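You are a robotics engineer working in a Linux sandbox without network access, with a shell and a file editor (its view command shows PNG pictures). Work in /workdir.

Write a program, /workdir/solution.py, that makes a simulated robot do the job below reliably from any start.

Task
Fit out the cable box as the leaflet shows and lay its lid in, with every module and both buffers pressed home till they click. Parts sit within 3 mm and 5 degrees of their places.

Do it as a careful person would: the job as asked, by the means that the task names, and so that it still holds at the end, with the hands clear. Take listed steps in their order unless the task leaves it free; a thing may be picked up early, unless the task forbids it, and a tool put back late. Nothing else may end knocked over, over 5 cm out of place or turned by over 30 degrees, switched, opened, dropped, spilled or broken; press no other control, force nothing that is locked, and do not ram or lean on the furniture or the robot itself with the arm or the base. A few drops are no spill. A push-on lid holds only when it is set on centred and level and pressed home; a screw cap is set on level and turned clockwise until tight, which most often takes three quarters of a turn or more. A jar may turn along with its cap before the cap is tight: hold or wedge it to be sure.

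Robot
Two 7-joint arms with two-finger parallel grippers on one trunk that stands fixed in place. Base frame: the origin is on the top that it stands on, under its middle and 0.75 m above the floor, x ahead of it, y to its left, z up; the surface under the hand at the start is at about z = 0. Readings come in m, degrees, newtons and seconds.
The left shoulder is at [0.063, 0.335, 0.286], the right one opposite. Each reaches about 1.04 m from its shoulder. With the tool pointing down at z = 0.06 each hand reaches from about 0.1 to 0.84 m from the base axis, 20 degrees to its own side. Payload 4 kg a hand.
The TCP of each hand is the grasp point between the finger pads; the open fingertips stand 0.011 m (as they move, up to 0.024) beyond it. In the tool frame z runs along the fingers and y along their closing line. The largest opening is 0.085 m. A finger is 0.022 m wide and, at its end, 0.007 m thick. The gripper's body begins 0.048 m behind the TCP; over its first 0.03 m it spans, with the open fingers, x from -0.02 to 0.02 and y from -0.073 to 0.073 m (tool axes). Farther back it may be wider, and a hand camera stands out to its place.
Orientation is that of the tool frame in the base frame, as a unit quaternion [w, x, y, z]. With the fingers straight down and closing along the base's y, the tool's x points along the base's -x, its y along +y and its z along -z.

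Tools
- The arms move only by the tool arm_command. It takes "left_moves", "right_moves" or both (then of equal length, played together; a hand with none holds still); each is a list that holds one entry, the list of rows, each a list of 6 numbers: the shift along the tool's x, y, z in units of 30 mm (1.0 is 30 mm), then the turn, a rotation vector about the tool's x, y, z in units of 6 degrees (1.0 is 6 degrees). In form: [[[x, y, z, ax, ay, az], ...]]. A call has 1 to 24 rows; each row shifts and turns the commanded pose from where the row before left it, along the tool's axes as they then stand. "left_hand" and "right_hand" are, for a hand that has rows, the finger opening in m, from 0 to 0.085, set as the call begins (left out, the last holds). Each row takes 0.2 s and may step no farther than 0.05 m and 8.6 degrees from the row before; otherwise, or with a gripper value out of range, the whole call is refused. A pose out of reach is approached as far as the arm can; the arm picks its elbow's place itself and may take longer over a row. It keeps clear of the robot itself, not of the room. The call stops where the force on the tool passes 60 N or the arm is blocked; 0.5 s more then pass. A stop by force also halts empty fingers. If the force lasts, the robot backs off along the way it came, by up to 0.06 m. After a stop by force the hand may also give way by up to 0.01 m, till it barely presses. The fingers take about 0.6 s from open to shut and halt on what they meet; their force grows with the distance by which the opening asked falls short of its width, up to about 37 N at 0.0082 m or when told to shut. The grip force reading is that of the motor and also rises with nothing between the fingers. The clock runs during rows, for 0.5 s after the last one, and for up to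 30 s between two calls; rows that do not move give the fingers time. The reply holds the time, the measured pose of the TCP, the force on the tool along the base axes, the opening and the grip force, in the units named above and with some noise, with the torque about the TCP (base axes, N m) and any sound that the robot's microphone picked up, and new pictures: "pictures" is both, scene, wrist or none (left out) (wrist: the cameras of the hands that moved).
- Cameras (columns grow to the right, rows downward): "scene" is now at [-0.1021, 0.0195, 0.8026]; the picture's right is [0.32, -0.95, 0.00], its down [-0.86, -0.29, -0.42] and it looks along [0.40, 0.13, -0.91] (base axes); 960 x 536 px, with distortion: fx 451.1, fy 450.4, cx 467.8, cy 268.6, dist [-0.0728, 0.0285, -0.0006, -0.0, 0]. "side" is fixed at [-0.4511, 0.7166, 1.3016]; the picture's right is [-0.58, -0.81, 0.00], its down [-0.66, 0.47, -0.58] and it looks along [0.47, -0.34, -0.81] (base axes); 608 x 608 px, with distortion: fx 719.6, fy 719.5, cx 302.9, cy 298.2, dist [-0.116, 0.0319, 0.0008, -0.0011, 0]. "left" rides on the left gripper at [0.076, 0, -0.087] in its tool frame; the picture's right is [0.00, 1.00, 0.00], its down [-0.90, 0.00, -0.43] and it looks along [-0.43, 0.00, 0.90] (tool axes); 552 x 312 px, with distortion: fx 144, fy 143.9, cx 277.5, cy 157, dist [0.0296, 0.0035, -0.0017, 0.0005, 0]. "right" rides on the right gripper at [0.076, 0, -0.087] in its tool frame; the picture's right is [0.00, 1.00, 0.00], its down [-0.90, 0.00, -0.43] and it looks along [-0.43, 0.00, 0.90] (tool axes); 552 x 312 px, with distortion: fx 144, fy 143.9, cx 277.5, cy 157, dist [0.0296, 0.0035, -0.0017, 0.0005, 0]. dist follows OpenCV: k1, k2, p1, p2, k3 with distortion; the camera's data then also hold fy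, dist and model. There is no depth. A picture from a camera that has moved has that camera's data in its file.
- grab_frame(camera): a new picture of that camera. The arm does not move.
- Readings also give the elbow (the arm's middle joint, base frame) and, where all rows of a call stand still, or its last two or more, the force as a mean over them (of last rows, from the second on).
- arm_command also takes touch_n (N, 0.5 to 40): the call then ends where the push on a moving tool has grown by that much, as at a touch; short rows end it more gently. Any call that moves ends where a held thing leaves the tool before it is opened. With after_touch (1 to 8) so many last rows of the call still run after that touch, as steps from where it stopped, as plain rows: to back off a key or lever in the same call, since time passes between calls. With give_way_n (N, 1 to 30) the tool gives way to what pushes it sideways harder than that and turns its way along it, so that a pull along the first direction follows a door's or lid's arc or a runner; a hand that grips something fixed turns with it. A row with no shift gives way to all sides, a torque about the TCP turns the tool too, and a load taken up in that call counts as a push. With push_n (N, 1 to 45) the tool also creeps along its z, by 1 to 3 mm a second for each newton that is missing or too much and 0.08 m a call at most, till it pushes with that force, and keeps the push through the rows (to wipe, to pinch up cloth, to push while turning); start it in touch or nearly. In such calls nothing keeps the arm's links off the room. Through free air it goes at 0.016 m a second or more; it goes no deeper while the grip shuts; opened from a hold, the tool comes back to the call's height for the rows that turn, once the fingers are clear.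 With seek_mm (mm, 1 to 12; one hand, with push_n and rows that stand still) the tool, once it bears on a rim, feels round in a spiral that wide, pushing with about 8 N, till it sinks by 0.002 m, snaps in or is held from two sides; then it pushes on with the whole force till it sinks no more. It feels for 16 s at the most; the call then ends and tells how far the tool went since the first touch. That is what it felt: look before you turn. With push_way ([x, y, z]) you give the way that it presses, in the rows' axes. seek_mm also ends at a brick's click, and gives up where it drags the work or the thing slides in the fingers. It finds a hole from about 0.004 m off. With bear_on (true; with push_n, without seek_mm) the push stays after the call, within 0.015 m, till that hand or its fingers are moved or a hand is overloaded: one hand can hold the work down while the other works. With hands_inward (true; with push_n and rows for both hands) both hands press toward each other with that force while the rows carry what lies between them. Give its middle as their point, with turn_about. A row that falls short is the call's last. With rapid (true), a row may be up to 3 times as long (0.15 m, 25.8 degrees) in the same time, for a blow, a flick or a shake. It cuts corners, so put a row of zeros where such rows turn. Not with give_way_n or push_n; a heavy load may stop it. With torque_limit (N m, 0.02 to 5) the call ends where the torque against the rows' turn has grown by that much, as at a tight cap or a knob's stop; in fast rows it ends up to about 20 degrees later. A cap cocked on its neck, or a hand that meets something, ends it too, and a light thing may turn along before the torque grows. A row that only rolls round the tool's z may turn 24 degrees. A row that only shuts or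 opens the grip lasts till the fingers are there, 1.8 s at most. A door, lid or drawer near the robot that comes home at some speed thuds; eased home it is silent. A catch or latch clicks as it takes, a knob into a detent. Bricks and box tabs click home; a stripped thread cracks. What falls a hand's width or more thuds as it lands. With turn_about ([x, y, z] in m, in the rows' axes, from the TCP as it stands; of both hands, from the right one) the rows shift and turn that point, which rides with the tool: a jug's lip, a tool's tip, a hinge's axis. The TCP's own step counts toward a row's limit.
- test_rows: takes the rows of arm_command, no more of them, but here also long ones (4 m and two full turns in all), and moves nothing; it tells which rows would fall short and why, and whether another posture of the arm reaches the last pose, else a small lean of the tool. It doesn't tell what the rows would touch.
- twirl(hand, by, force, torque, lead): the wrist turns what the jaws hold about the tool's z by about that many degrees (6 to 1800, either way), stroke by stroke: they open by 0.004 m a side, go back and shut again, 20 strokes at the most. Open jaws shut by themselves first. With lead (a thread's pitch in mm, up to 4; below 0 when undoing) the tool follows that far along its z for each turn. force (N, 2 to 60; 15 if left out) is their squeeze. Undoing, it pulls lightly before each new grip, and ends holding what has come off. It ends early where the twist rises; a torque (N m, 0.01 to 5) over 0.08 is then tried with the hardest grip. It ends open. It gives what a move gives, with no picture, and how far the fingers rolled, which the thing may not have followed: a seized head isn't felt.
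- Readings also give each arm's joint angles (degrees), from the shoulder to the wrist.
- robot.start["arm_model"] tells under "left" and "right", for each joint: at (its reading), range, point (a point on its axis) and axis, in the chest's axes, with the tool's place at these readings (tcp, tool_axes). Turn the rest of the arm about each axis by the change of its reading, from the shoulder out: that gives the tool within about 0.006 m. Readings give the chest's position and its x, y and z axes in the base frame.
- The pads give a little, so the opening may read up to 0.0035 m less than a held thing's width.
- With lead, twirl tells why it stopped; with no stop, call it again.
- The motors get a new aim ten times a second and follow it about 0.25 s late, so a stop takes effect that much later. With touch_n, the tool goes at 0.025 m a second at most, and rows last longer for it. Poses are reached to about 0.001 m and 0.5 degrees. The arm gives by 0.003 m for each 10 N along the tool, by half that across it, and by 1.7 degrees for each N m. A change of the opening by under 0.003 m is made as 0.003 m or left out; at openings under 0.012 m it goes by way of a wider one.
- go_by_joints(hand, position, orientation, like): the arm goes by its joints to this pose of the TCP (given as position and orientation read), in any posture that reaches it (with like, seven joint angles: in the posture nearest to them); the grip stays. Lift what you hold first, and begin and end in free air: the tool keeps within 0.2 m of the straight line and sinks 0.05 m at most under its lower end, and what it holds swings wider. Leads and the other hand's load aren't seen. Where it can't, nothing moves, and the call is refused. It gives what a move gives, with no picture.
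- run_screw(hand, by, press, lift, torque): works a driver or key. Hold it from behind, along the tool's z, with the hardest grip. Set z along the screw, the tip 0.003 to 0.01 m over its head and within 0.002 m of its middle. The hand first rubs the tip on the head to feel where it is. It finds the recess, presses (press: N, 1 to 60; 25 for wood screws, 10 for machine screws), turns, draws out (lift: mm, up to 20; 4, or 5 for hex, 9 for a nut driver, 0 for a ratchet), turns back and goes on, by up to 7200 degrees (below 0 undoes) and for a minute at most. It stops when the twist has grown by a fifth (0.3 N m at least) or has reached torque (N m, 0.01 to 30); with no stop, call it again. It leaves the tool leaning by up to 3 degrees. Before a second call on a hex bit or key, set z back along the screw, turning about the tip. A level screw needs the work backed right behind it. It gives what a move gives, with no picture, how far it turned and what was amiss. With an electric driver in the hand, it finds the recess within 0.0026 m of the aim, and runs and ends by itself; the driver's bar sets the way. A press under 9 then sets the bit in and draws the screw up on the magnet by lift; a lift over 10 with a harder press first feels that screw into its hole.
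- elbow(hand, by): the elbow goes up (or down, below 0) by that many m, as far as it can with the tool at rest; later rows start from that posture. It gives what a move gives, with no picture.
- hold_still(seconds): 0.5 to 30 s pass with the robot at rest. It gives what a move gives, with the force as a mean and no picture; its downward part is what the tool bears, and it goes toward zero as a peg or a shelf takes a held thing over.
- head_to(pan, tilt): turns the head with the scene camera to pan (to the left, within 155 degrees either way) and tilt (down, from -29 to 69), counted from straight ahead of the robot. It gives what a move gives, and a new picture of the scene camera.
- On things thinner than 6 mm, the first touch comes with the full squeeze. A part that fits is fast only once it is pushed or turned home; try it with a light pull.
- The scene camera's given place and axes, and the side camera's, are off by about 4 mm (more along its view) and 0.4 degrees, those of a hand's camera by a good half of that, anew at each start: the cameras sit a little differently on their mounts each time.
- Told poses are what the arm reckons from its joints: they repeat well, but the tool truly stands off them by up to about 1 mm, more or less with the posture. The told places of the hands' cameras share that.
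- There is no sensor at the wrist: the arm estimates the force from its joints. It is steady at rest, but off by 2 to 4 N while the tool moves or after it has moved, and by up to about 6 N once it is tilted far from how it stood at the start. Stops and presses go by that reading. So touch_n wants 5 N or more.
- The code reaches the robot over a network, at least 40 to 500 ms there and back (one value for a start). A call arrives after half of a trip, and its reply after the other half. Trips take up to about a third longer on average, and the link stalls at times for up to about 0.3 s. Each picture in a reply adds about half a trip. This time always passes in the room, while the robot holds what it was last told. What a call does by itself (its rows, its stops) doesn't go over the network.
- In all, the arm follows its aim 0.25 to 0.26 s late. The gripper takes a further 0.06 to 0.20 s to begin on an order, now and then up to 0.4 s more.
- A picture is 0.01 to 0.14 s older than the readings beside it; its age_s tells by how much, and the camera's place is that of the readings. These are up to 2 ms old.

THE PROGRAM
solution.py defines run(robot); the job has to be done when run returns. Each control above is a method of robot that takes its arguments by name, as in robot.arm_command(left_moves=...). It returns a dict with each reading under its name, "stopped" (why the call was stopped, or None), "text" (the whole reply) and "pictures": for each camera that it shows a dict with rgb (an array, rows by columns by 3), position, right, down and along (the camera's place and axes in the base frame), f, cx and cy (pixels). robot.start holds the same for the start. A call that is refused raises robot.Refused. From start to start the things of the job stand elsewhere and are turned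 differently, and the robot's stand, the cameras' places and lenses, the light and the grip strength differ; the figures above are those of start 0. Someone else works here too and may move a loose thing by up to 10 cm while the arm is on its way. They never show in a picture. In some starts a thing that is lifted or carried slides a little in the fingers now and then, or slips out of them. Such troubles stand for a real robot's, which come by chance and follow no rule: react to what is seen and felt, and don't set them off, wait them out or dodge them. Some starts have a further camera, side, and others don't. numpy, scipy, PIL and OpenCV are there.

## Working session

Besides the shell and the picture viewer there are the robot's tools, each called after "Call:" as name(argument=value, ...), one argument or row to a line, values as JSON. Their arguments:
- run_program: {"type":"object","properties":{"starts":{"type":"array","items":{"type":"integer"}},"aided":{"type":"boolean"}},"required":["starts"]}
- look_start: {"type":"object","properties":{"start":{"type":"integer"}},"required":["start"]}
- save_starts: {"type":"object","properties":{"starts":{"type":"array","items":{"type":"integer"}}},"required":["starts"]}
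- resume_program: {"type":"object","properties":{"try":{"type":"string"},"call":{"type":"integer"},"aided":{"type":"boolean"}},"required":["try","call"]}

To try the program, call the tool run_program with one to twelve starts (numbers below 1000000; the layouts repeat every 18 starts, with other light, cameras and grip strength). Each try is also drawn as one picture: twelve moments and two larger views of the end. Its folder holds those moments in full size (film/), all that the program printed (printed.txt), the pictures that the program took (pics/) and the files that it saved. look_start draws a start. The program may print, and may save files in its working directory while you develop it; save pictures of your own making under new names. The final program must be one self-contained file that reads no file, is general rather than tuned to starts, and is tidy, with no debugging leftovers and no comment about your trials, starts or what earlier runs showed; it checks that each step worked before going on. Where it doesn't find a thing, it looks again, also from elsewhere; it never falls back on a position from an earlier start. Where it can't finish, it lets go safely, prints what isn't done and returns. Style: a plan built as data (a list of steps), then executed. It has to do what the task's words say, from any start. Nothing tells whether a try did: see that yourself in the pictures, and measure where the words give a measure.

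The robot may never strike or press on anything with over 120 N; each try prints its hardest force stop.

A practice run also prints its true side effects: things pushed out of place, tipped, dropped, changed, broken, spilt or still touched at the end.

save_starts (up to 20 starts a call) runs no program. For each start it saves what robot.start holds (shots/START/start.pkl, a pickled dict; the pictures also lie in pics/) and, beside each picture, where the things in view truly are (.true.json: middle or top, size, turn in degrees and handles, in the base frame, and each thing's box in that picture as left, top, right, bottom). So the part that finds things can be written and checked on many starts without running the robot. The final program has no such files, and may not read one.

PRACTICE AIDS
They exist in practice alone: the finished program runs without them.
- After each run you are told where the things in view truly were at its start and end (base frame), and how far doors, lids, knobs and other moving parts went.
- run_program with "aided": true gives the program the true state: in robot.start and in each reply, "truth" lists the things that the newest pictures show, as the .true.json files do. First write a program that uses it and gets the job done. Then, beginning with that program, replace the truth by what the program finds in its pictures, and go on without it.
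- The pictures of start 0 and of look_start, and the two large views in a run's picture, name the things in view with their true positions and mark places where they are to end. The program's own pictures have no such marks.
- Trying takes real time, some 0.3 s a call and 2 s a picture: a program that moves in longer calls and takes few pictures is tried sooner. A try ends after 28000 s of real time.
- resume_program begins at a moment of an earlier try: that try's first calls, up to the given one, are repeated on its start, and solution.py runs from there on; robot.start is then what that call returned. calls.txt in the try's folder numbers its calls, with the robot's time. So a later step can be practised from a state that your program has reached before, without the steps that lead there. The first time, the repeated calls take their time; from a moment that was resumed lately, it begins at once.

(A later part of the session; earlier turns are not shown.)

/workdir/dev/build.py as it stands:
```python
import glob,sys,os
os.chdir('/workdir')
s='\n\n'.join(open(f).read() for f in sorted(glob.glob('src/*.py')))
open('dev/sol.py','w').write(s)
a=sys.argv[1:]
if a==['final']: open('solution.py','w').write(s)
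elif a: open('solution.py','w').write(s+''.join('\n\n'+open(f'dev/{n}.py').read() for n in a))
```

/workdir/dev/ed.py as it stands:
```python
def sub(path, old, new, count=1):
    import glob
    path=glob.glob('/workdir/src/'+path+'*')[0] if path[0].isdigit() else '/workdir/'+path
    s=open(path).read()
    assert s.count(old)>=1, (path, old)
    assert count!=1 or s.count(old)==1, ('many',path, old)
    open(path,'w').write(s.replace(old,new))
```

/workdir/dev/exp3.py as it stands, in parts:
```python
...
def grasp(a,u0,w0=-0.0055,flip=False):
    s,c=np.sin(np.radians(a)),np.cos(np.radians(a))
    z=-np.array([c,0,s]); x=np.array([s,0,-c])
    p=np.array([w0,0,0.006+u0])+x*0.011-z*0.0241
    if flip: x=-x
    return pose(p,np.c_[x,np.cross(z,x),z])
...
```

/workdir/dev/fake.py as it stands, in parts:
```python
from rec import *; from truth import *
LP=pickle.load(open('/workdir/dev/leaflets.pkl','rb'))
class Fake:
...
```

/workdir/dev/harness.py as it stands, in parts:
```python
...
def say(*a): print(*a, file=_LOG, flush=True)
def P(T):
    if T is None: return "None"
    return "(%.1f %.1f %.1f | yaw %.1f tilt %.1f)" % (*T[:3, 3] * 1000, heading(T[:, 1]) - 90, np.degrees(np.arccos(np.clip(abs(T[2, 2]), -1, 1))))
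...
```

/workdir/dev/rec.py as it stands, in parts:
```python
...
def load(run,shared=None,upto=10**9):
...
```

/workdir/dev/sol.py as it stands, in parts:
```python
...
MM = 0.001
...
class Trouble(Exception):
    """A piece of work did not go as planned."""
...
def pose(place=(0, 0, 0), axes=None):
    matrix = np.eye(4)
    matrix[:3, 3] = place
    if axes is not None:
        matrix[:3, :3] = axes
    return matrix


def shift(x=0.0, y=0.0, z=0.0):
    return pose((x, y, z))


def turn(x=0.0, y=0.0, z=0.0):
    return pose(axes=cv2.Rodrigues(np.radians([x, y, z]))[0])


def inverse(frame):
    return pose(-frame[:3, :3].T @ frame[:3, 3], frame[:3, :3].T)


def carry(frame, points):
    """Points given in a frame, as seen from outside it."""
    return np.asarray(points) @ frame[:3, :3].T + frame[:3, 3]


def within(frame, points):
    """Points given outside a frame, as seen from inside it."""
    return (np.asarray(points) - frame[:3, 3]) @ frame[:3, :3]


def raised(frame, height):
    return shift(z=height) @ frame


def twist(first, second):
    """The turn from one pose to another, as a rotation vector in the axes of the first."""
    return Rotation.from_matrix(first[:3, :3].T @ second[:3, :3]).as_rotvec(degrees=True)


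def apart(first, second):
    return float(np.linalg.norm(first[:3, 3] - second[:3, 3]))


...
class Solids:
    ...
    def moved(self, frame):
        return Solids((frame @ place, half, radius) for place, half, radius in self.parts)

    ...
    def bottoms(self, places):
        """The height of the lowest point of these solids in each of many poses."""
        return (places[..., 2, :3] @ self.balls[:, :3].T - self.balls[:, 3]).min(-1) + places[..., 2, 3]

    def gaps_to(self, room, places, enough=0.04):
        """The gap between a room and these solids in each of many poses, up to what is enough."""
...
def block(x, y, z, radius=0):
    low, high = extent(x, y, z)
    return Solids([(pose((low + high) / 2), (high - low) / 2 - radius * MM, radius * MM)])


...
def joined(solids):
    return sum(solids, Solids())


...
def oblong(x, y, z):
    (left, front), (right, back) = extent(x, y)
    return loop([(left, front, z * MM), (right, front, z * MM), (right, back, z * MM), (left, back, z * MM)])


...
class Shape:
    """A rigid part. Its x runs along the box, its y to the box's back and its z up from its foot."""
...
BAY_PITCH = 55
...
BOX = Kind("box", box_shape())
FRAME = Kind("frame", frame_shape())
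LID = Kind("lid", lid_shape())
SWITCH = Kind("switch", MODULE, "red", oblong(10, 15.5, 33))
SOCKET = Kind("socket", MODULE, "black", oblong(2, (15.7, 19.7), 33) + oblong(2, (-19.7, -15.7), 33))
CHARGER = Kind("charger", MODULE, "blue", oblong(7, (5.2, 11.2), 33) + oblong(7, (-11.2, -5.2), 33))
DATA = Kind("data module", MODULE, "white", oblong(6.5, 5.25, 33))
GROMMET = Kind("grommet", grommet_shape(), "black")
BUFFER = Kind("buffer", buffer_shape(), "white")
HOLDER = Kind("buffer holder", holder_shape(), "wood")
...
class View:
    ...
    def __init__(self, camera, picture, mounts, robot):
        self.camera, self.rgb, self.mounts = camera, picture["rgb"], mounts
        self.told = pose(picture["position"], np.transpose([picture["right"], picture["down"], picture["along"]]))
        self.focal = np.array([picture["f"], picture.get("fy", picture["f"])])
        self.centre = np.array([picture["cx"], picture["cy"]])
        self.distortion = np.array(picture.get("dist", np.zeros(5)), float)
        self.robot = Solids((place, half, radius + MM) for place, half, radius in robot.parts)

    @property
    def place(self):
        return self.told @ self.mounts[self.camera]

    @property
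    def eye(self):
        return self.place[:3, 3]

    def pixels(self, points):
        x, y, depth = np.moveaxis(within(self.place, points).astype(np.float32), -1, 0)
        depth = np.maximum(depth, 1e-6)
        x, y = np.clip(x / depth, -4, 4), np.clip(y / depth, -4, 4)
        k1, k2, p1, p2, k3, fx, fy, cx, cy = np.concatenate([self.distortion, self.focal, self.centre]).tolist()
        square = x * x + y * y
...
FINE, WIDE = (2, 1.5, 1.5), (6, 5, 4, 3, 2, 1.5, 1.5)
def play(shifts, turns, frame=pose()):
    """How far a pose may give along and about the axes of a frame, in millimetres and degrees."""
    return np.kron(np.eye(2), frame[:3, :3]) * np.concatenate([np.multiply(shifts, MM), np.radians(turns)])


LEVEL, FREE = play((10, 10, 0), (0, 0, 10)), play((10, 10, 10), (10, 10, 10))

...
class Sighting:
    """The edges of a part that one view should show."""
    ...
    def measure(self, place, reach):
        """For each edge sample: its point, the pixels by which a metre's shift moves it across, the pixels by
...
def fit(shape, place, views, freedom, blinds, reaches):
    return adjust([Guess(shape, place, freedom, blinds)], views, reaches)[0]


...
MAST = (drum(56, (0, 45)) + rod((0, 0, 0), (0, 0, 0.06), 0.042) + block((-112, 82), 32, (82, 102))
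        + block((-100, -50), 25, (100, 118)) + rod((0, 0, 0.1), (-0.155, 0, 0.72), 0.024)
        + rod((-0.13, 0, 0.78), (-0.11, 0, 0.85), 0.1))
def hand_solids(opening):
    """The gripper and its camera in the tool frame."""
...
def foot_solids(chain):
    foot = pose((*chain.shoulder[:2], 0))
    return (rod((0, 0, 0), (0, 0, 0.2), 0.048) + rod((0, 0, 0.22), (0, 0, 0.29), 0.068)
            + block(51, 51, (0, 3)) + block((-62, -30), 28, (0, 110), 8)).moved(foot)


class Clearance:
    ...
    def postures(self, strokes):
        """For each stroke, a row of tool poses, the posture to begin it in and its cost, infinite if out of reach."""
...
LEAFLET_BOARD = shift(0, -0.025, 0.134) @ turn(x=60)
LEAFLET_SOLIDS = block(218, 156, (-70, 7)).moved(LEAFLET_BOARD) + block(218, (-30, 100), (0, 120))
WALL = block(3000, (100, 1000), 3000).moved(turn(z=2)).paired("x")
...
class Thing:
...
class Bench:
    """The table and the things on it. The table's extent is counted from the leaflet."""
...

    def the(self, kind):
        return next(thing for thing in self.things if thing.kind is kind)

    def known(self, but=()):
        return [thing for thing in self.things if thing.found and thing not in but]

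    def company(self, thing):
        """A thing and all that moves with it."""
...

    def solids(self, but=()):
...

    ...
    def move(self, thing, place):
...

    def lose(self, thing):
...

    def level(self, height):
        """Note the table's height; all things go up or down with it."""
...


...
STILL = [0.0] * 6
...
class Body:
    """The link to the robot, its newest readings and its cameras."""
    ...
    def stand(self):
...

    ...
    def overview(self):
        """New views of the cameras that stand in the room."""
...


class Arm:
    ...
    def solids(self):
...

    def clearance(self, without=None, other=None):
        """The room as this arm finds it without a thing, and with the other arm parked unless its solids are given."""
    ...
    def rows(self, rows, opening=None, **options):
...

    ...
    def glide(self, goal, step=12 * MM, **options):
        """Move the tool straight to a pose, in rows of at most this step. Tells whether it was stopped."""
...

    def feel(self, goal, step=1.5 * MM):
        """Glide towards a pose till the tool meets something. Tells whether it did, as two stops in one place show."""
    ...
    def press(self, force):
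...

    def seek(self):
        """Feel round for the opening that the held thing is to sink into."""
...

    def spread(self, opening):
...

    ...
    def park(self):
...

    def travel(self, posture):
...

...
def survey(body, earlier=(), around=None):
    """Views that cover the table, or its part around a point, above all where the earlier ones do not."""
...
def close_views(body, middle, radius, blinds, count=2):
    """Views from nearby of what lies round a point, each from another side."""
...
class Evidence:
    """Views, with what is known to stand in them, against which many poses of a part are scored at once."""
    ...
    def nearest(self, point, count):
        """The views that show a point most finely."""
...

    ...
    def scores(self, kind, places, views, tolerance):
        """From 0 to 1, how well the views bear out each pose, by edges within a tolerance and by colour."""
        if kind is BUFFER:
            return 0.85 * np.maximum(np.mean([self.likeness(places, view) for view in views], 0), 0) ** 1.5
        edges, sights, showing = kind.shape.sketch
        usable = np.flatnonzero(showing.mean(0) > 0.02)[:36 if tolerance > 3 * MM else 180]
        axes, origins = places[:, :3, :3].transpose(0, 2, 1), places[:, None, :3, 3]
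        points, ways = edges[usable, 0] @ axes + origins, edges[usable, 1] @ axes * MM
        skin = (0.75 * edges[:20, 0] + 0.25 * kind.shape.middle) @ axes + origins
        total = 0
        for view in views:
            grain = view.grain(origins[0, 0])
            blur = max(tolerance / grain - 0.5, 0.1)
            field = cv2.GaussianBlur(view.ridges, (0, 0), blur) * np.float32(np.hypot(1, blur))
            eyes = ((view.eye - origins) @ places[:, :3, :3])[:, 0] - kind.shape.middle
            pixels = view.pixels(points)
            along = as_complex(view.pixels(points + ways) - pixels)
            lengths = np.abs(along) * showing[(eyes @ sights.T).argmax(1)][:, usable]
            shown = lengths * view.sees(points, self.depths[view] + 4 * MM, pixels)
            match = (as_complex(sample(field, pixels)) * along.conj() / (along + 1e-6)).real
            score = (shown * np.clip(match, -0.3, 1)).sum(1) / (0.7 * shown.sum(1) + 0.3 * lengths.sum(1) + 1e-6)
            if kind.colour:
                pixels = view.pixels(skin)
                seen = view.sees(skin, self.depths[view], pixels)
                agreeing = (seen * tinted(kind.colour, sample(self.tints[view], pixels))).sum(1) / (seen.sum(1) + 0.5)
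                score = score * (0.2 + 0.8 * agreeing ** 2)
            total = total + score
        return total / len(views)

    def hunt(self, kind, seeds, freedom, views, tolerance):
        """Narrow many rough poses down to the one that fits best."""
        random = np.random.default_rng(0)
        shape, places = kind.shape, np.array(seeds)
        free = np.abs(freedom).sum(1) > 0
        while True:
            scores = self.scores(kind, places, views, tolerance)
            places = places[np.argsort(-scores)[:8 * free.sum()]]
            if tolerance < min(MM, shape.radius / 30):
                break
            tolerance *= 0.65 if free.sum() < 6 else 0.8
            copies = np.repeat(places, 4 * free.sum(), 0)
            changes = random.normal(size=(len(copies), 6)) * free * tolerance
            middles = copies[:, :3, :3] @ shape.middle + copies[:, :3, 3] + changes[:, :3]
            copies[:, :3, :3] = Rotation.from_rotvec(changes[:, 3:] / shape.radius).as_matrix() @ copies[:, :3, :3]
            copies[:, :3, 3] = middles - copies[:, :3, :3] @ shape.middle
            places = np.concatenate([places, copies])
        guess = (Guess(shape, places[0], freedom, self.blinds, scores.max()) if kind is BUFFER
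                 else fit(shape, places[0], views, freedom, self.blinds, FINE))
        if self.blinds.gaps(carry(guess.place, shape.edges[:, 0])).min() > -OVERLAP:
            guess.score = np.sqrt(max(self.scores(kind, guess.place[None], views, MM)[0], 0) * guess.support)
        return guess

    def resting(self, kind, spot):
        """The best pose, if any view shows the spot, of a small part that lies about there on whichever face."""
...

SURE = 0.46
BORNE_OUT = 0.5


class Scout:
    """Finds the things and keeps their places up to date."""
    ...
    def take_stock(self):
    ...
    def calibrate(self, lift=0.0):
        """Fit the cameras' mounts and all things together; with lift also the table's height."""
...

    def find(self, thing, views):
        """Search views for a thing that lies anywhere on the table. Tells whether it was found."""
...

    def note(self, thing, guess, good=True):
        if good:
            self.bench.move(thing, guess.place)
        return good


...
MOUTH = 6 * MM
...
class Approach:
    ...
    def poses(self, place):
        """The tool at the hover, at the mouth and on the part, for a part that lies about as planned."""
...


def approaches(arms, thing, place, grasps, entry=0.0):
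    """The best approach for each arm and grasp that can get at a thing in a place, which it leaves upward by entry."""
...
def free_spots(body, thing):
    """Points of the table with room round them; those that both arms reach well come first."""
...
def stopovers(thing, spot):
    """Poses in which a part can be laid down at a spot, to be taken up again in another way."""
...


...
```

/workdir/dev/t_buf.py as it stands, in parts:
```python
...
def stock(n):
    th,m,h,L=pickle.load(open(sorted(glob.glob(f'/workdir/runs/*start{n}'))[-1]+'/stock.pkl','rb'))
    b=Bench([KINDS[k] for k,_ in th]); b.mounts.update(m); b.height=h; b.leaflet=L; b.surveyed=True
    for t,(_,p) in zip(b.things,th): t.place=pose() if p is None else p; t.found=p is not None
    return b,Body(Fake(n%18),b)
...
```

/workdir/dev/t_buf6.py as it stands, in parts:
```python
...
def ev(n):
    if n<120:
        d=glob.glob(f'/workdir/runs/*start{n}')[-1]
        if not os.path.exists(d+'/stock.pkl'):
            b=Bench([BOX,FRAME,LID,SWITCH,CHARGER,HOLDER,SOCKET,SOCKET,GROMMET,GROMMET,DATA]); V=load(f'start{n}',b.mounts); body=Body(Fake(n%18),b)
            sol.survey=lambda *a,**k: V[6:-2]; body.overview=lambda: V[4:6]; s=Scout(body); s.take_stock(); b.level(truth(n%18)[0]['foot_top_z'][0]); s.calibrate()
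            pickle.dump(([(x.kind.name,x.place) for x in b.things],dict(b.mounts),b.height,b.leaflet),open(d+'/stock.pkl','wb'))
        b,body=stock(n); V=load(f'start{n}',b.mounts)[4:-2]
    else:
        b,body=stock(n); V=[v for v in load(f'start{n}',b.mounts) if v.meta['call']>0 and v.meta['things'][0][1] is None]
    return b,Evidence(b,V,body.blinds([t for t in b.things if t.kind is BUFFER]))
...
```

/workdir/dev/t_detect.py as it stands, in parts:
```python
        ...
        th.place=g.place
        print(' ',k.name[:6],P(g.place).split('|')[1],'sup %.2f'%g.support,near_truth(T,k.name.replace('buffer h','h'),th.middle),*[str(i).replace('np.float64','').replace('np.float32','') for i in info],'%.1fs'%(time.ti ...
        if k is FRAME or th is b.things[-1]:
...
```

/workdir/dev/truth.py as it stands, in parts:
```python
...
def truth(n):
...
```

```bash
cd /workdir && python - <<'EOF'
import sys; sys.path.insert(0,'/workdir/dev')
from ed import sub
sub('62','return 0.85 * np.maximum','return np.maximum')
sub('64','''    def note(self, thing, guess, good=True):''','''    def locate(self, thing):
        """Look closely at a thing. Where it is not, search for it, nearby at first and then all over the table."""
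        if thing.found and self.examine(thing):
            return
        for around in (thing.middle, None, None):
            self.bench.lose(thing)
            if self.find(thing, survey(self.body, around=around) + self.body.overview()) and self.examine(thing):
                return
        raise Trouble(f"the {thing.kind.name} is not to be found")

    def examine(self, thing):
        """Look closely at where a thing should be. Tells whether it is there or just beside."""
        bench, kind, shape = self.bench, thing.kind, thing.shape
        views = close_views(self.body, thing.middle, shape.radius, self.body.blinds(bench.company(thing)))
        aloft = shape.solids.bottoms(thing.place) > bench.height + 2 * MM and not thing.fitted
        if aloft:
            self.refit(bench.host, views)
        evidence = Evidence(bench, views, self.body.blinds(bench.company(thing)))
        if not evidence.views:
            return False
        guesses = [evidence.hunt(kind, [thing.place] * 24, FREE if aloft else LEVEL, evidence.views, 3 * MM)]
        if kind.colour and (guesses[0].score < SURE + 0.1 or kind is BUFFER) and not aloft:
            guesses += evidence.resting(kind, thing.middle)
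        guess = max(guesses, key=lambda guess: guess.score)
        if kind.marks:
            guess.place = max(guess.place, guess.place @ turn(z=90), key=lambda place: evidence.marked(kind, place))
        return self.note(thing, guess, guess.score > LIKELY)

    def refit(self, thing, views):
        """Note a level thing's place as these views show it. Gives False where they show that it is not there."""
        blinds = self.body.blinds([thing])
        if thing.kind is BUFFER:
            evidence = Evidence(self.bench, views, blinds)
            views = evidence.nearest(thing.middle, 2)
            guess = views and evidence.hunt(BUFFER, [thing.place] * 24, LEVEL, views, 1.5 * MM)
            return not views or self.note(thing, guess, guess.score > LIKELY)
        guess = max((fit(thing.shape, thing.place, views, freedom, blinds, reaches)
                     for freedom, reaches in ((STEADY, FINE), (LEVEL, WIDE))),
                    key=lambda guess: guess.support + 0.03 * (guess.play is STEADY))
        return guess.shown < 15 or self.note(thing, guess, guess.support > BORNE_OUT)

    def study_hold(self, arm, views):
        """Note how the held thing sits in the fingers, which may have let it slide."""
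        shape, place, blinds = arm.held.shape, arm.held.place, self.body.blinds(self.bench.company(arm.held))
        firm = fit(shape, place, views, play((0.7, 0.7, 0.4), (0.3, 0.5, 0.5), arm.tool), blinds, (3,) + FINE)
        slid = max((fit(shape, arm.tool @ shift(x * MM, 0, z * MM) @ arm.hold, views,
                        play((4, 0.7, 4), (0.3, 5, 0.5), arm.tool), blinds, WIDE[2:])
                    for x, z in itertools.product((0, -4, 4), (0, -3, 4))), key=lambda guess: guess.support)
        guess = slid if slid.support > firm.support + 0.08 else firm
        if self.note(arm.held, guess, guess.support > 0.3):
            arm.hold = inverse(arm.tool) @ guess.place

    def note(self, thing, guess, good=True):''')
sub('64','''SURE = 0.46
BORNE_OUT = 0.5
''','''SURE, LIKELY = 0.46, 0.38
BORNE_OUT = 0.4
''')
sub('35','''LEVEL, FREE = play((10, 10, 0), (0, 0, 10)), play((10, 10, 10), (10, 10, 10))''','''STEADY, LEVEL, FREE = play((1, 1, 0), (0, 0, 1)), play((10, 10, 0), (0, 0, 10)), play((10, 10, 10), (10, 10, 10))''')
sub('52','''    def the(self, kind):''','''    @property
    def host(self):
        """The box or, once it is on, the frame."""
        return self.the(FRAME if self.the(FRAME).fitted else BOX)

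    def the(self, kind):''')
sub('62','''    def hunt(self''','''    def marked(self, kind, place):
        """How sharply the views show a module's marks and edges, which tell it from one turned by a quarter."""
        sightings = [Sighting(shape, place, view, self.blinds) for view in self.views
                     for shape in (kind.shape, Shape(kind.shape.solids, kind.marks))]
        measures = [sighting.measure(place, 2) for sighting in sightings if len(sighting.edges) > 3]
        return sum(np.mean(clear * np.exp(-(misses / 0.7) ** 2)) for _, _, misses, _, clear in measures)

    def hunt(self''')
EOF
cat > src/75_work.py <<'EOF'
# ---------------------------------------------------------------- handling the parts

ATTEMPTS = 10
FORCES = (25, 40)


@dataclass
class Step:
    """Fit a part to a host. It meets the host `entry` millimetres over its seat and is pressed home from `catch`."""
    words: str
    kind: Kind
    host: Kind
    seat: tuple
    entry: float
    catch: float
    clicks: bool = False


class Fitter:
    """Carries out steps, and checks each before it goes on."""

    def __init__(self, body):
        self.body, self.bench, self.scout = body, body.bench, Scout(body)

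    def prepare(self):
        """Find all things, and the table's height by touch."""
        self.scout.take_stock()
        probe = Thing(BUFFER)
        for spot in free_spots(self.body, probe)[:5]:
            probe.place = pose(spot)
            with suppress(Trouble):
                with self.fingertips_over(probe) as arm:
                    self.bench.level(self.feel_table(arm))
                self.scout.calibrate()
                return
        raise Trouble("the table's height could not be felt")

    def seat(self, step):
        return self.bench.the(step.host).place @ pose(np.multiply(step.seat, MM))

    def carry_out(self, step):
        """Look at the part and do what it needs next, till the cameras show it in its seat."""
        part = min((thing for thing in self.bench.things if thing.kind is step.kind and not thing.fitted),
                   key=lambda thing: (not thing.found, apart(thing.place, self.seat(step))))
        clicks, presses = self.body.clicks, 0
        for _ in range(ATTEMPTS):
            try:
                self.scout.locate(part)
                aside, high, askew = misfit(part, self.seat(step))
                fast = not step.clicks or self.body.clicks > clicks or presses > 1
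                if fast and max(aside, abs(high)) < 2 * MM and askew < 4:
                    part.place, part.fitted = part.place if step.kind is FRAME else self.seat(step), True
                    return
                if step.clicks and aside < 3 * MM and high < step.catch * MM and askew < 15 and presses < 2:
                    presses += 1
                    with self.fingertips_over(part) as arm:
                        arm.feel(raised(arm.tool, -15 * MM))
                        self.press_home(arm)
                else:
                    clicks, presses = self.body.clicks, 0
                    self.bring(part, step)
            except Trouble as trouble:
                print(f"While trying to {step.words}: {trouble}.")
                self.let_go()
        raise Trouble(f"the {part.kind.name} is not in its seat")

    def bring(self, part, step):
        """Take a part to its seat or, where no one grasp leads there, to a stopover on the table."""
        seat = self.seat(step)
        take, give, place = next_move(self.body, part, seat, step.entry * MM)
        self.take(take, part)
        if place is seat:
            self.insert(give, step)
        else:
            self.lay_down(give, place)

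    @contextmanager
    def coming_by(self, way):
        """Bring the arm to an approach's hover, and draw it back from wherever the work has ended."""
        arm = way.arm
        try:
            if not arm.held:
                arm.spread(way.opening)
            arm.travel(way.posture)
            if not arm.reaches(way.stroke[2::2]):
                raise Trouble(f"the {arm.name} arm would fall short")
            try:
                yield arm
            finally:
                hover, _, mouth, _, _ = way.stroke
                if arm.tool[2, 3] < mouth[2, 3]:
                    arm.glide(raised(arm.tool, mouth[2, 3] - arm.tool[2, 3]), 6 * MM)
                arm.glide(hover)
        except Trouble:
            arm.failures.append(way.stroke[-1])
            raise

    @contextmanager
    def fingertips_over(self, part):
        ways = approaches(self.body.arms, part, part.place, part.shape.presses).values()
        if not ways:
            raise Trouble(f"no hand can press on the {part.kind.name}")
        way = min(ways, key=lambda way: way.cost + 0.3 * way.arm.parked)
        with self.coming_by(way) as arm:
            arm.feel(way.stroke[-1], 5 * MM)
            yield arm

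    def feel_table(self, arm):
        """Lower the fingertips onto the table and give its height."""
        hand = hand_solids(arm.opening)
        met = arm.feel(raised(arm.tool, self.bench.height - 12 * MM - hand.bottoms(arm.tool)))
        height = hand.bottoms(arm.tool)
        if not met or height > self.bench.height + 10 * MM:
            raise Trouble("the fingers did not come down on the table")
        return height

    def take(self, way, part):
        name, width = part.kind.name, way.grasp.width
        with self.coming_by(way) as arm:
            if not self.scout.refit(part, [arm.look()]):
                raise Trouble(f"the {name} is not where it was")
            hover, mouth, tool = way.poses(part.place)
            arm.glide(hover)
            blocked = arm.feel(mouth, 5 * MM)
            if not blocked and hand_solids(width).bottoms(tool) < self.bench.height + 2.5 * MM:
                rise = self.feel_table(arm) - self.bench.height
                blocked = abs(rise) > 3 * MM or arm.glide(raised(tool, rise))
            elif not blocked:
                blocked = arm.feel(tool, 3 * MM)
            if blocked:
                raise Trouble(f"the fingers met something on their way round the {name}")
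            arm.spread(0)
            if abs(arm.opening - width) > min(3 * MM, width / 2):
                arm.spread(way.opening)
                raise Trouble(f"the fingers did not close on the {name} as they should")
            arm.held, arm.hold, arm.held_width = part, inverse(way.grasp.tool), arm.opening

    def lay_down(self, way, place):
        with self.coming_by(way) as arm:
            _, mouth, tool = way.poses(place)
            if arm.feel(mouth, 5 * MM) and apart(arm.tool, mouth) > 4 * MM:
                raise Trouble(f"something is in the way of the {arm.held.kind.name}")
            arm.feel(raised(tool, -6 * MM))
            self.bench.move(arm.held, place)
            arm.release(way.opening)

    def insert(self, way, step):
        with self.coming_by(way) as arm:
            for _ in range(3):
                if self.enter(arm, way, step):
                    break
            else:
                raise Trouble(f"the {step.kind.name} does not go in")
            if step.clicks:
                self.press_home(arm)
            self.bench.move(arm.held, self.seat(step) @ way.like)
            arm.release(way.opening)

    def enter(self, arm, way, step):
        """Line the held part up over its seat by sight and let it down by feel. Tells whether it went in."""
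        def goal(height):
            return raised(self.seat(step), height) @ way.like @ inverse(arm.hold)

        for _ in range(2):
            views = [arm.look()] + ([] if step.kind.colour else self.body.overview())
            self.scout.study_hold(arm, views)
            if not self.scout.refit(self.bench.host, views):
                self.bench.lose(self.bench.host)
                raise Trouble("the box is not where it was")
            arm.feel(goal(step.entry * MM + MOUTH), 5 * MM)
        for seeks_left in (2, 1, 0):
            arm.feel(raised(arm.tool, goal(-4 * MM)[2, 3] - arm.tool[2, 3]))
            if arm.tool[2, 3] < goal(step.catch * MM)[2, 3]:
                return True
            if seeks_left and not arm.seek():
                break
        arm.glide(goal(step.entry * MM + 2 * MOUTH))
        return False

    def press_home(self, arm):
        clicks = self.body.clicks
        for force in FORCES:
            if self.body.clicks == clicks:
                arm.press(force)

    def let_go(self):
        """After trouble: find the box again if it is lost, and lay down whatever a hand holds."""
        if not self.bench.host.found:
            self.scout.locate(self.bench.host)
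        for arm in self.body.arms:
            spots = free_spots(self.body, arm.held) if arm.held else []
            for spot in spots:
                ways = [(way, place) for place in stopovers(arm.held, spot)
                        for way in approaches([arm], arm.held, place, [arm.grasp]).values()] if arm.held else []
                if ways:
                    with suppress(Trouble):
                        self.lay_down(*min(ways, key=lambda entry: entry[0].cost))


def misfit(part, seat):
    """How far a part's middle lies beside and over its place in a seat, and by how much the part is turned."""
    x, y, z = within(seat, part.middle) - part.shape.middle
    return np.hypot(x, y), z, min(np.linalg.norm(twist(seat @ like, part.place)) for like in part.shape.likes)
EOF
cat > src/80_plan.py <<'EOF'
# ---------------------------------------------------------------- the plan, as the leaflet has it

THINGS = (BOX, FRAME, LID, SWITCH, CHARGER, HOLDER, SOCKET, SOCKET, GROMMET, GROMMET, DATA, BUFFER, BUFFER)
BAYS = (SWITCH, SOCKET, SOCKET, CHARGER, DATA)
SIDES = (("left", -1), ("right", 1))

PLAN = [
    *(Step(f"click the {kind.name} into bay {bay}", kind, BOX, ((bay - 3) * BAY_PITCH, 12, 8), 16, 9, clicks=True)
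      for bay, kind in enumerate(BAYS, 1)),
    *(Step(f"slide a grommet into the {side} notch", GROMMET, BOX, (sign * 158.5, 0, 28), 30, 6) for side, sign in SIDES),
    Step("set the frame on the box", FRAME, BOX, (0, 0, 43), 15, 4),
    *(Step(f"click a buffer into the {side} hole", BUFFER, FRAME, (sign * 130, -35, 0), 5.7, 3.5, clicks=True)
      for side, sign in SIDES),
    Step("lay the lid into the frame", LID, FRAME, (0, 10, 18), 4, 2.2),
]


def run(robot):
    fitter = Fitter(Body(robot, Bench(THINGS)))
    steps = list(PLAN)
    try:
        fitter.prepare()
        while steps:
            fitter.carry_out(steps[0])
            print(f"Done: {steps.pop(0).words}.")
    except Trouble as trouble:
        print(f"Stopped: {trouble}.")
        for step in steps:
            print(f"Not done: {step.words}.")
    for arm in fitter.body.arms:
        with suppress(Trouble):
            arm.park()
EOF
python - <<'EOF'
import sys; sys.path.insert(0,'/workdir/dev')
from ed import sub
sub('10','from contextlib import suppress','from contextlib import contextmanager, suppress')
sub('55','''    def look(self):''','''    def release(self, opening):
        self.held = None
        self.spread(opening)

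    def look(self):''')
sub('55','self.held = self.hold = self.held_width = None','self.held = self.hold = self.grasp = None')
sub('55','self.held_width - self.opening > min(6 * MM, 0.6 * self.held_width)','self.grasp.width - self.opening > min(6 * MM, 0.6 * self.grasp.width)')
sub('75','arm.held, arm.hold, arm.held_width = part, inverse(way.grasp.tool), arm.opening','arm.held, arm.hold, arm.grasp = part, inverse(way.grasp.tool), way.grasp')
sub('55','''        """Feel round for the opening that the held thing is to sink into."""
        self.rows([STILL] * 2, push_n=10, seek_mm=4, push_way=(-self.tool[2, :3]).tolist())
''','''        """Feel round for the opening that the held thing is to sink into. Tells whether it sank."""
        height = self.tool[2, 3]
        self.rows([STILL] * 2, push_n=10, seek_mm=4, push_way=(-self.tool[2, :3]).tolist())
        return self.tool[2, 3] < height - 1.5 * MM
''')
EOF
cat >> dev/harness.py <<'EOF'
_next = next_move
def next_move(body, thing, seat, entry):
    t = _time.process_time(); take, give, place = _next(body, thing, seat, entry)
    say(" move", thing.kind.name, take.arm.name, "SEAT" if place is seat else "via " + P(place), "take %.1f %s op%.0f" % (take.cost, P(take.stroke[-1]), take.opening * 1e3), "give %.1f %s op%.0f" % (give.cost, P(give.stroke[-1]), give.opening * 1e3), "%.1fs" % (_time.process_time() - t))
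    return take, give, place
_misfit = misfit
def misfit(part, seat):
    m = _misfit(part, seat)
    if m[0] < .03: say(" misfit", part.kind.name, "aside %.1f high %.1f askew %.1f" % (m[0] * 1e3, m[1] * 1e3, m[2]))
    return m
_study = Scout.study_hold
def _studied(self, arm, views):
    _study(self, arm, views); n = inverse(arm.grasp.tool); m = arm.held.shape.middle
    say(" hold", ((carry(arm.hold, m) - carry(n, m)) * 1e3).round(1), (n[:3, :3] @ twist(n, arm.hold)).round(1))
Scout.study_hold = _studied
_enter = Fitter.enter
def _entered(self, arm, way, step):
    r = _enter(self, arm, way, step); say(" entered", r, (within(self.seat(step), arm.held.place[:3, 3]) * 1e3).round(1)); return r
Fitter.enter = _entered
_prepare = Fitter.prepare
def _prepared(self):
    _prepare(self); b = self.bench
    _pickle.dump(([(x.kind.name, x.place if x.found else None) for x in b.things], dict(b.mounts), b.height, b.leaflet), open('stock.pkl', 'wb'))
Fitter.prepare = _prepared
_carry = Fitter.carry_out
def _carried(self, step):
    b = self.bench; say("STEP", step.words, "call", _N[0])
    _pickle.dump(([(x.place, x.found, x.fitted) for x in b.things], dict(b.mounts), b.height, b.leaflet, _N[0]), open('state%d.pkl' % PLAN.index(step), 'wb'))
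    _carry(self, step)
Fitter.carry_out = _carried
import builtins as _b
def print(*a):
    say("PRINT", *a)
    if not a[0].startswith(("Done", "Not done")) or "lid" in a[0]: _b.print(*a)
EOF
python dev/build.py harness; cd dev; cat > t_plan.py <<'EOF'
from t_buf import *; import sys,time
NM={'cable box':BOX,'cord grommet':GROMMET,'flap frame':FRAME,'flap lid':LID,'switch module':SWITCH,'socket module':SOCKET,'charger module':CHARGER,'data module':DATA,'lid buffer':BUFFER,'buffer holder':HOLDER}
def world(n):
    if n>100: b,body=stock(n)
    else:
        T=truth(n); b=Bench([NM[x['name']] for x in T if x['name'] in NM]); b.leaflet=LP[n]; b.height=T[0]['foot_top_z'][0]
        for t,x in zip(b.things,[x for x in T if x['name'] in NM]):
            t.found=True; t.place=pose((*x['centre'][:2],b.height))@turn(z=x['yaw'])@t.shape.rests[-1 if x['tilt']>150 else 0]
        body=Body(Fake(n),b)
    for t,(x,y,a) in zip([t for t in b.things if t.kind is BUFFER and not t.found],{**B,130:[(65,-50,157),(-74,-52,80)]}.get(n,[])[::-1]):
        t.found=True; t.place=pose((x/1e3,y/1e3,b.height))@turn(z=a or 0)@t.shape.rests[0]
    for a in body.arms: a.park()
    return b,body
tilt=lambda w:np.degrees(np.arccos(np.clip(-w.stroke[-1][2,2],-1,1)))
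if __name__=='__main__':
  for n in map(int,sys.argv[1:]):
    b,body=world(n); f=Fitter(body); o=[]; t0=time.time()
    for step in PLAN:
        parts=[t for t in b.things if t.kind is step.kind and not t.fitted]
        if not parts: continue
        seat=f.seat(step); part=min(parts,key=lambda t:apart(t.place,seat)); s=step.kind.name[:2]
        try:
            for _ in range(4):
                take,give,place=next_move(body,part,seat,step.entry*MM); part.place=place
                s+=' %s%.1f/%.1f'%(take.arm.name[0].upper(),take.cost,give.cost)+('@%.0f'%tilt(give) if place is seat and tilt(give)>1 else '')
                if place is seat: break
        except Trouble as e: s+=' FAIL(%s)'%str(e)[:28]
        part.place=seat; part.fitted=True; o.append(s)
    print(n,'%.0fs'%(time.time()-t0),' | '.join(o),flush=True)
EOF
export OMP_NUM_THREADS=1 OPENBLAS_NUM_THREADS=1; (python t_plan.py 0 127 2 3 130 5 6 7 134 > p1.txt 2>&1 &  python t_plan.py 9 136 11 12 14 15 142 17 >p2.txt 2>&1; wait); cat p1.txt p2.txt
```

```text
0 12s sw R0.4/0.7@15 | so R0.3/0.3 | so L0.6/0.8@15 | ch L0.4/0.5 | da R0.3/0.4 | gr L1.5/1.5 R0.3/0.4 | gr L0.3/0.4 | fr FAIL(no hand can get at the frame) | bu FAIL(no hand can get at the buffe) | bu R3.7/1.4@30 | li R0.8/0.7
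127 17s sw R0.9/2.0@30 | so L1.5/0.7@15 | so R1.2/1.8@30 | ch L1.9/1.1@15 | da R0.2/0.2 L0.6/0.3 | gr L0.2/0.4 | gr R0.7/0.9@30 | fr L1.6/0.7 | bu R0.3/0.2 L2.2/1.5@30 | bu R0.1/0.1 L2.2/1.6@30 | li R1.5/1.8@15
2 21s sw R0.1/1.1 | so R0.3/0.9 | so R0.1/0.7 | ch R0.2/0.5 | da R0.4/0.4 | gr L0.9/1.1@30 | gr R0.9/0.8@30 | fr L0.2/0.1 | bu L1.1/0.9 L2.4/1.5@30 | bu L0.8/0.9 L2.4/1.6@30 | li R0.7/1.0
3 15s sw R0.2/0.7 | so L0.4/0.3 | so R1.3/1.1@15 | ch L0.5/0.7@15 | da R1.3/1.8@30 | gr FAIL(no hand can get at the seat ) | gr L0.5/0.5@15 | fr L1.7/0.7 L0.7/1.0@30 | bu R3.8/1.5@30 | bu R2.5/1.5@30 | li R2.4/2.8@30
130 27s sw R0.4/0.9@15 | so R0.3/1.5@15 | so R0.9/2.2@30 | ch L0.8/1.9@30 | da R0.7/2.5@30 | gr R0.7/0.7 L0.3/0.3 | gr R0.3/1.3@15 | fr R0.5/1.2@15 | bu L1.7/2.1 R2.4/1.7@30 | bu L1.7/1.7 R2.4/1.9@30 | li L1.3/1.6@15
5 23s sw R0.2/0.6 | so L0.4/0.6@15 | so R0.2/0.7 | ch R0.1/0.6 | da L0.1/0.3 | gr L0.7/0.5@15 | gr L0.6/0.6@15 | fr FAIL(no hand can get at the frame) | bu L1.1/1.0 R2.4/1.5@30 | bu L0.2/0.5 R2.4/1.5@30 | li L0.7/0.6
6 17s sw R0.1/0.9 | so L0.2/0.3 | so R0.5/1.1@15 | ch R0.2/0.9 | da R0.3/0.7 | gr L0.8/1.0@30 | gr L0.2/0.4 | fr FAIL(no hand can get at the frame) | bu R4.9/1.5@30 | bu L1.0/0.6 R2.7/1.5@30 | li L0.6/0.7
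7 15s sw R0.2/0.6 | so R1.1/1.1@15 | so R0.2/0.9 | ch R0.3/0.9 | da L0.7/0.7@15 | gr R0.1/0.5 | gr R0.8/0.8@30 | fr R0.4/0.5 | bu FAIL(no hand can get at the buffe) | bu L0.8/0.2 R2.3/1.5@30 | li L0.6/0.7
134 16s sw L0.6/0.9@15 | so L0.1/0.3 | so L1.0/1.9@30 | ch L0.2/0.7@15 | da R0.3/1.0@15 | gr L0.2/0.4 | gr R0.3/0.8 L0.4/0.4 | fr FAIL(no hand can get at the frame) | bu FAIL(no hand can get at the buffe) | bu L0.8/0.7 L2.2/1.5@30 | li R0.9/0.9
9 41s sw L0.6/0.6@15 | so L0.9/2.2@15 | so R0.3/0.3 | ch L0.5/0.9@15 | da R0.5/0.4 | gr R0.4/0.6@15 | gr L1.4/1.6@45 | fr L1.8/1.0 | bu FAIL(there is no way to bring the) | bu FAIL(there is no way to bring the) | li R0.8/0.7
136 25s sw R0.5/1.0@15 | so R1.0/1.7@15 | so R0.3/1.0@15 | ch R0.4/0.9@15 | da R0.2/0.6 | gr L0.9/1.0@30 | gr L0.7/1.0@30 | fr FAIL(no hand can get at the frame) | bu L0.9/1.1 R2.4/1.5@30 | bu L2.7/1.3 R2.6/1.5@30 | li L0.6/0.7
11 25s sw R0.2/0.5 | so R0.4/0.6 | so R0.3/0.7 | ch L0.1/0.2 | da R0.3/0.7 | gr R2.2/0.8@30 | gr R0.5/0.4@15 | fr FAIL(no hand can get at the frame) | bu L1.0/0.9 R2.6/1.5@30 | bu R0.8/0.9 R2.7/1.5@30 | li L0.7/0.6
12 19s sw R0.8/1.8@30 | so R0.4/1.4@15 | so R0.3/0.8@15 | ch R0.3/0.6 | da R0.1/0.4 | gr R0.7/1.2@30 | gr L0.6/0.2 | fr L0.8/0.4 | bu L1.8/1.5 L2.5/2.2@30 | bu R4.3/1.8@30 | li R0.8/1.7
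14 18s sw L0.1/0.5 | so R0.4/0.6@15 | so L0.4/0.9@15 | ch L0.2/0.3 R0.1/0.2 | da L0.8/2.5@30 | gr L0.8/0.8@30 | gr R0.3/1.2@15 | fr L0.4/0.8@15 | bu L4.0/2.8@30 | bu L0.4/0.5 R2.2/1.6@30 | li R0.8/0.6
15 28s sw R0.3/0.9 | so R0.6/1.1@15 | so R0.2/0.8 | ch R0.1/0.6 | da R0.3/0.5 | gr L0.2/0.4 | gr R1.4/1.4 R0.2/0.4 | fr L1.7/0.1 | bu L0.7/0.9 L2.7/1.5@30 | bu L1.1/0.9 L2.7/1.6@30 | li R0.7/1.1
142 12s sw L0.2/0.5 | so L0.1/0.5 | so L0.8/1.7@30 | ch R0.3/0.7@15 | da L0.2/0.3 | gr L0.3/0.4@15 | gr L0.9/0.5@15 | fr L1.2/0.2 | bu R2.2/1.5@30 | bu L4.7/1.5@30 | li R0.8/0.7
17 15s sw R0.1/1.0 | so L0.2/0.3 | so R0.3/1.1@15 | ch R0.3/0.9 | da R0.2/0.6 | gr L0.6/0.7@15 | gr R1.0/0.5 | fr FAIL(no hand can get at the frame) | bu FAIL(no hand can get at the buffe) | bu L0.6/0.3 R2.4/1.5@30 | li L0.6/0.7
```

```bash
cd /workdir/dev; cat > t_why.py <<'EOF'
from t_plan import *
def why(n,k,at,top=3):
    b,body=world(n); f=Fitter(body)
    for step in PLAN[:k+1]:
        seat=f.seat(step); part=min([t for t in b.things if t.kind is step.kind and not t.fitted],key=lambda t:apart(t.place,seat))
        if step is not PLAN[k]: part.place=seat; part.fitted=True
    place,entry=(seat,step.entry*MM) if at else (part.place,0)
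    print('==',n,step.words,'seat' if at else 'pick',P(place))
    named={'mast':MAST,'feet':joined(foot_solids(a.chain) for a in body.arms),'leaf':LEAFLET_SOLIDS.moved(b.leaflet),'wall':WALL.moved(b.leaflet),'self':part.shape.solids.moved(place),**{t.kind.name+str(i):t.shape.solids.moved(t.place) for i,t in enumerate(b.known([part]))}}
    near=lambda S,T,skip='':min((round(float(S.gaps_to(r,T).min()*1e3),1),k) for k,r in named.items() if k!=skip)
    print(' lift',near(part.shape.solids,np.array([raised(place,entry+h) for h in(.036,.066)]),'self'))
    for arm in body.arms:
        c=arm.clearance(without=part); o=[]
        for g in part.shape.grasps:
            for like in part.shape.likes:
                tool=place@like@g.tool
                if -tool[2,2]<.45 or hand_solids(g.width).bottoms(tool)<b.height+.0003: continue
                st=np.array([[raised(tool,entry+h) for h in (.066,.006)]+[tool]])
                if np.isfinite(c.postures(st)[1][0]): o.append((near(hand_solids(g.width+.007),st[0]),round(np.degrees(np.arccos(min(1,-tool[2,2]))))))
        print(' ',arm.name,'d%.0f'%(np.linalg.norm((place[:3,3]-arm.chain.shoulder)[:2])*1e3),len(o),sorted(set(o))[::-1][:top])
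if __name__=='__main__':
    import functools,sol; hand_solids=functools.cache(hand_solids)
    for a in sys.argv[1:]: why(*map(int,a.split(',')))
EOF
python t_why.py 0,7,0 5,7,0 134,7,0 0,8,0 7,8,0 134,8,0 17,8,0 3,5,1 9,8,1 9,9,1 9,8,0 9,9,0
```

```text
== 0 set the frame on the box pick (349.0 359.0 0.0 | yaw -89.0 tilt 0.0)
 lift (21.4, 'leaf')
  left d291 28 [((-3.9, 'leaf'), 0), ((-4.6, 'leaf'), 15), ((-5.6, 'leaf'), 15)]
  right d747 12 [((-4.6, 'leaf'), 15), ((-7.1, 'leaf'), 30), ((-7.5, 'leaf'), 15)]
== 5 set the frame on the box pick (288.0 89.0 -7.0 | yaw -50.0 tilt 0.0)
 lift (17.7, 'leaf')
  left d332 20 [((-7.3, 'leaf'), 0), ((-8.5, 'leaf'), 15), ((-9.0, 'leaf'), 15)]
  right d477 24 [((-7.3, 'leaf'), 0), ((-8.5, 'leaf'), 15), ((-8.9, 'leaf'), 30)]
== 134 set the frame on the box pick (430.7 88.1 -4.2 | yaw -83.9 tilt 0.0)
 lift (15.9, 'box0')
  left d443 28 [((-5.1, 'leaf'), 0), ((-5.7, 'leaf'), 15), ((-6.7, 'leaf'), 15)]
  right d559 24 [((-5.1, 'leaf'), 0), ((-5.7, 'leaf'), 15), ((-6.7, 'leaf'), 15)]
== 0 click a buffer into the left hole pick (191.0 320.9 5.9 | yaw 153.0 tilt 90.0)
 lift (30.2, 'frame3')
  left d131 10 [((-10.1, 'grommet2'), 30), ((-10.9, 'grommet2'), 30), ((-12.1, 'frame3'), 45)]
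  right d664 24 [((-9.3, 'frame3'), 15), ((-9.9, 'box0'), 21), ((-10.1, 'grommet2'), 30)]
== 7 click a buffer into the left hole pick (79.1 19.6 3.9 | yaw -10.0 tilt 90.0)
 lift (6.8, 'mast')
  left d311 58 [((-0.8, 'mast'), 21), ((-3.2, 'frame3'), 15), ((-4.5, 'frame3'), 15)]
  right d350 74 [((-0.8, 'mast'), 21), ((-3.2, 'frame3'), 15), ((-4.5, 'frame3'), 15)]
== 134 click a buffer into the left hole pick (276.0 61.0 1.7 | yaw 0.0 tilt 90.0)
 lift (21.3, 'frame1')
  left d345 88 [((-3.3, 'frame1'), 15), ((-3.9, 'frame1'), 15), ((-4.2, 'frame1'), 15)]
  right d447 92 [((-3.3, 'frame1'), 15), ((-3.5, 'frame1'), 21), ((-3.9, 'frame1'), 15)]
== 17 click a buffer into the left hole pick (105.9 -266.4 0.9 | yaw -170.0 tilt 90.0)
 lift (13.6, 'feet')
  left d598 28 [((0.3, 'feet'), 21), ((-4.5, 'feet'), 45), ((-6.7, 'feet'), 21)]
  right d78 6 [((-4.5, 'feet'), 45), ((-19.9, 'frame3'), 60), ((-43.4, 'feet'), 60)]
== 3 slide a grommet into the left notch seat (92.9 -21.0 19.0 | yaw -46.0 tilt 0.0)
 lift (-4.0, 'mast')
  left d353 124 [((-1.0, 'box0'), 60), ((-2.8, 'box0'), 15), ((-3.0, 'box0'), 30)]
  right d311 104 [((-1.0, 'box0'), 60), ((-2.8, 'box0'), 15), ((-3.4, 'mast'), 60)]
== 9 click a buffer into the left hole seat (202.6 -58.8 36.0 | yaw 97.0 tilt 0.0)
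 lift (28.1, 'frame3')
  left d414 420 [((3.6, 'frame3'), 30), ((3.5, 'self'), 30), ((3.1, 'frame3'), 30)]
  right d306 488 [((3.6, 'frame3'), 30), ((3.5, 'self'), 30), ((3.1, 'frame3'), 30)]
== 9 click a buffer into the right hole seat (170.9 199.3 36.0 | yaw 97.0 tilt 0.0)
 lift (28.1, 'frame3')
  left d172 450 [((3.5, 'self'), 30), ((3.1, 'frame3'), 30), ((2.6, 'frame3'), 30)]
  right d541 448 [((3.6, 'frame3'), 30), ((3.5, 'self'), 30), ((3.4, 'self'), 30)]
== 9 click a buffer into the left hole pick (172.6 312.6 -1.1 | yaw -163.0 tilt 90.0)
 lift (40.0, 'box0')
  left d114 10 [((4.0, 'self'), 30), ((3.8, 'self'), 60), ((3.8, 'self'), 45)]
  right d652 30 [((4.1, 'self'), 15), ((3.8, 'self'), 15), ((-1.3, 'frame3'), 21)]
== 9 click a buffer into the right hole pick (284.0 376.0 11.0 | yaw 44.0 tilt 180.0)
 lift (25.2, 'buffer holder11')
  left d229 260 [((3.8, 'self'), 60), ((3.6, 'self'), 30), ((3.4, 'self'), 60)]
  right d741 152 [((3.8, 'self'), 15), ((3.5, 'self'), 15), ((3.3, 'buffer holder11'), 15)]
```

```bash
cd /workdir/dev; cat > t1.py <<'EOF'
from t_plan import *
b,body=world(9); f=Fitter(body)
for step in PLAN[:9]:
    seat=f.seat(step); part=min([t for t in b.things if t.kind is step.kind and not t.fitted],key=lambda t:apart(t.place,seat))
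    if step is not PLAN[8]: part.place=seat; part.fitted=True
G=part.shape.grasps
show=lambda d:print([(a.name[0],G.index(g),round(w.cost,1)) for (a,g),w in d.items() if G.index(g)<4 or G.index(g)>150 or len(d)<14])
show(approaches(body.arms,part,seat,G,.0057)); show(approaches(body.arms,part,part.place,G))
S=free_spots(body,part); print((np.array(S)[:14,:2]*1000).round().tolist())
for s in S[:2]:
    for p in stopovers(part,s): show(approaches(body.arms,part,p,G[-4:]))
print([(t.kind.name,P(t.place)) for t in b.things if not t.fitted])
# leaflet geometry
for n in (130,136,127,134,142):
    b,body=stock(n); V=load(f'start{n}',b.mounts)[:18]
    L=raised(b.leaflet,b.height)@LEAFLET_BOARD
    for w,h in ((210,148.5),):
        g=fit(Shape(block(w,h,(-3,0)),oblong(w,h,0)),L,V,FREE,body.stand()+b.solids(),(8,8)+WIDE)
        ref={130:pose((.493,.044,b.height))@turn(z=-49),136:pose((.464,.108,b.height))@turn(z=-42)}.get(n,raised(b.leaflet,b.height))
        print(n,w,h,P(inverse(ref)@g.place),P(inverse(raised(b.leaflet,b.height))@g.place),round(g.support,2),round(g.shown))
EOF
python t1.py | sed 's/np.float64//g'
```

```text
[('l', 151, (8.7)), ('l', 114, (8.7)), ('r', 113, (4.0)), ('r', 76, (4.0)), ('r', 153, (1.8)), ('r', 154, (1.8)), ('r', 112, (3.5)), ('r', 77, (3.5)), ('l', 153, (1.7)), ('l', 154, (1.7))]
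[]
[[336.0, 169.0], [437.0, 154.0], [312.0, -133.0], [392.0, 252.0], [321.0, -293.0], [281.0, 86.0], [286.0, -14.0], [376.0, -209.0], [482.0, 56.0], [256.0, -216.0], [265.0, -376.0], [68.0, -65.0], [272.0, 246.0], [385.0, -369.0]]
[]
[('l', 155, (2.9)), ('l', 152, (2.9))]
[('l', 155, (2.3)), ('l', 152, (2.3))]
[]
[]
[]
[('l', 155, (2.9)), ('l', 152, (2.9)), ('r', 155, (2.2)), ('r', 152, (2.2))]
[('l', 155, (4.0)), ('l', 152, (4.0)), ('r', 155, (2.5)), ('r', 152, (2.5))]
[]
[]
[('l', 155, (2.1)), ('l', 152, (2.1))]
[('r', 155, (2.6)), ('r', 152, (2.6))]
[('r', 155, (2.6)), ('r', 152, (2.6))]
[('l', 152, (3.5)), ('l', 155, (3.5)), ('r', 155, (2.2)), ('r', 152, (2.2))]
[('r', 152, (3.2)), ('r', 155, (3.2)), ('l', 155, (2.6)), ('l', 152, (2.6))]
[]
[('lid', '(447.0 -102.0 -7.0 | yaw -70.0 tilt 0.0)'), ('buffer', '(172.6 312.6 -1.1 | yaw -163.0 tilt 90.0)'), ('buffer', '(284.0 376.0 11.0 | yaw 44.0 tilt 180.0)'), ('buffer holder', '(253.0 365.0 -7.0 | yaw -58.0 tilt 0.0)')]
130 210 148.5 (0.5 -23.1 134.0 | yaw -0.0 tilt 59.7) (1.2 -24.9 134.0 | yaw -0.0 tilt 59.7) 0.8 1103
136 210 148.5 (0.3 -21.8 134.6 | yaw 0.2 tilt 59.7) (-3.1 -19.1 134.6 | yaw 0.2 tilt 59.7) 0.73 1239
127 210 148.5 (0.8 -23.4 134.1 | yaw -0.6 tilt 59.2) (0.8 -23.4 134.1 | yaw -0.6 tilt 59.2) 0.81 1193
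134 210 148.5 (-4.2 -19.8 133.9 | yaw -0.5 tilt 59.6) (-4.2 -19.8 133.9 | yaw -0.5 tilt 59.6) 0.87 1090
142 210 148.5 (-3.5 -17.8 133.9 | yaw 0.6 tilt 58.9) (-3.5 -17.8 133.9 | yaw 0.6 tilt 58.9) 0.89 1263
```

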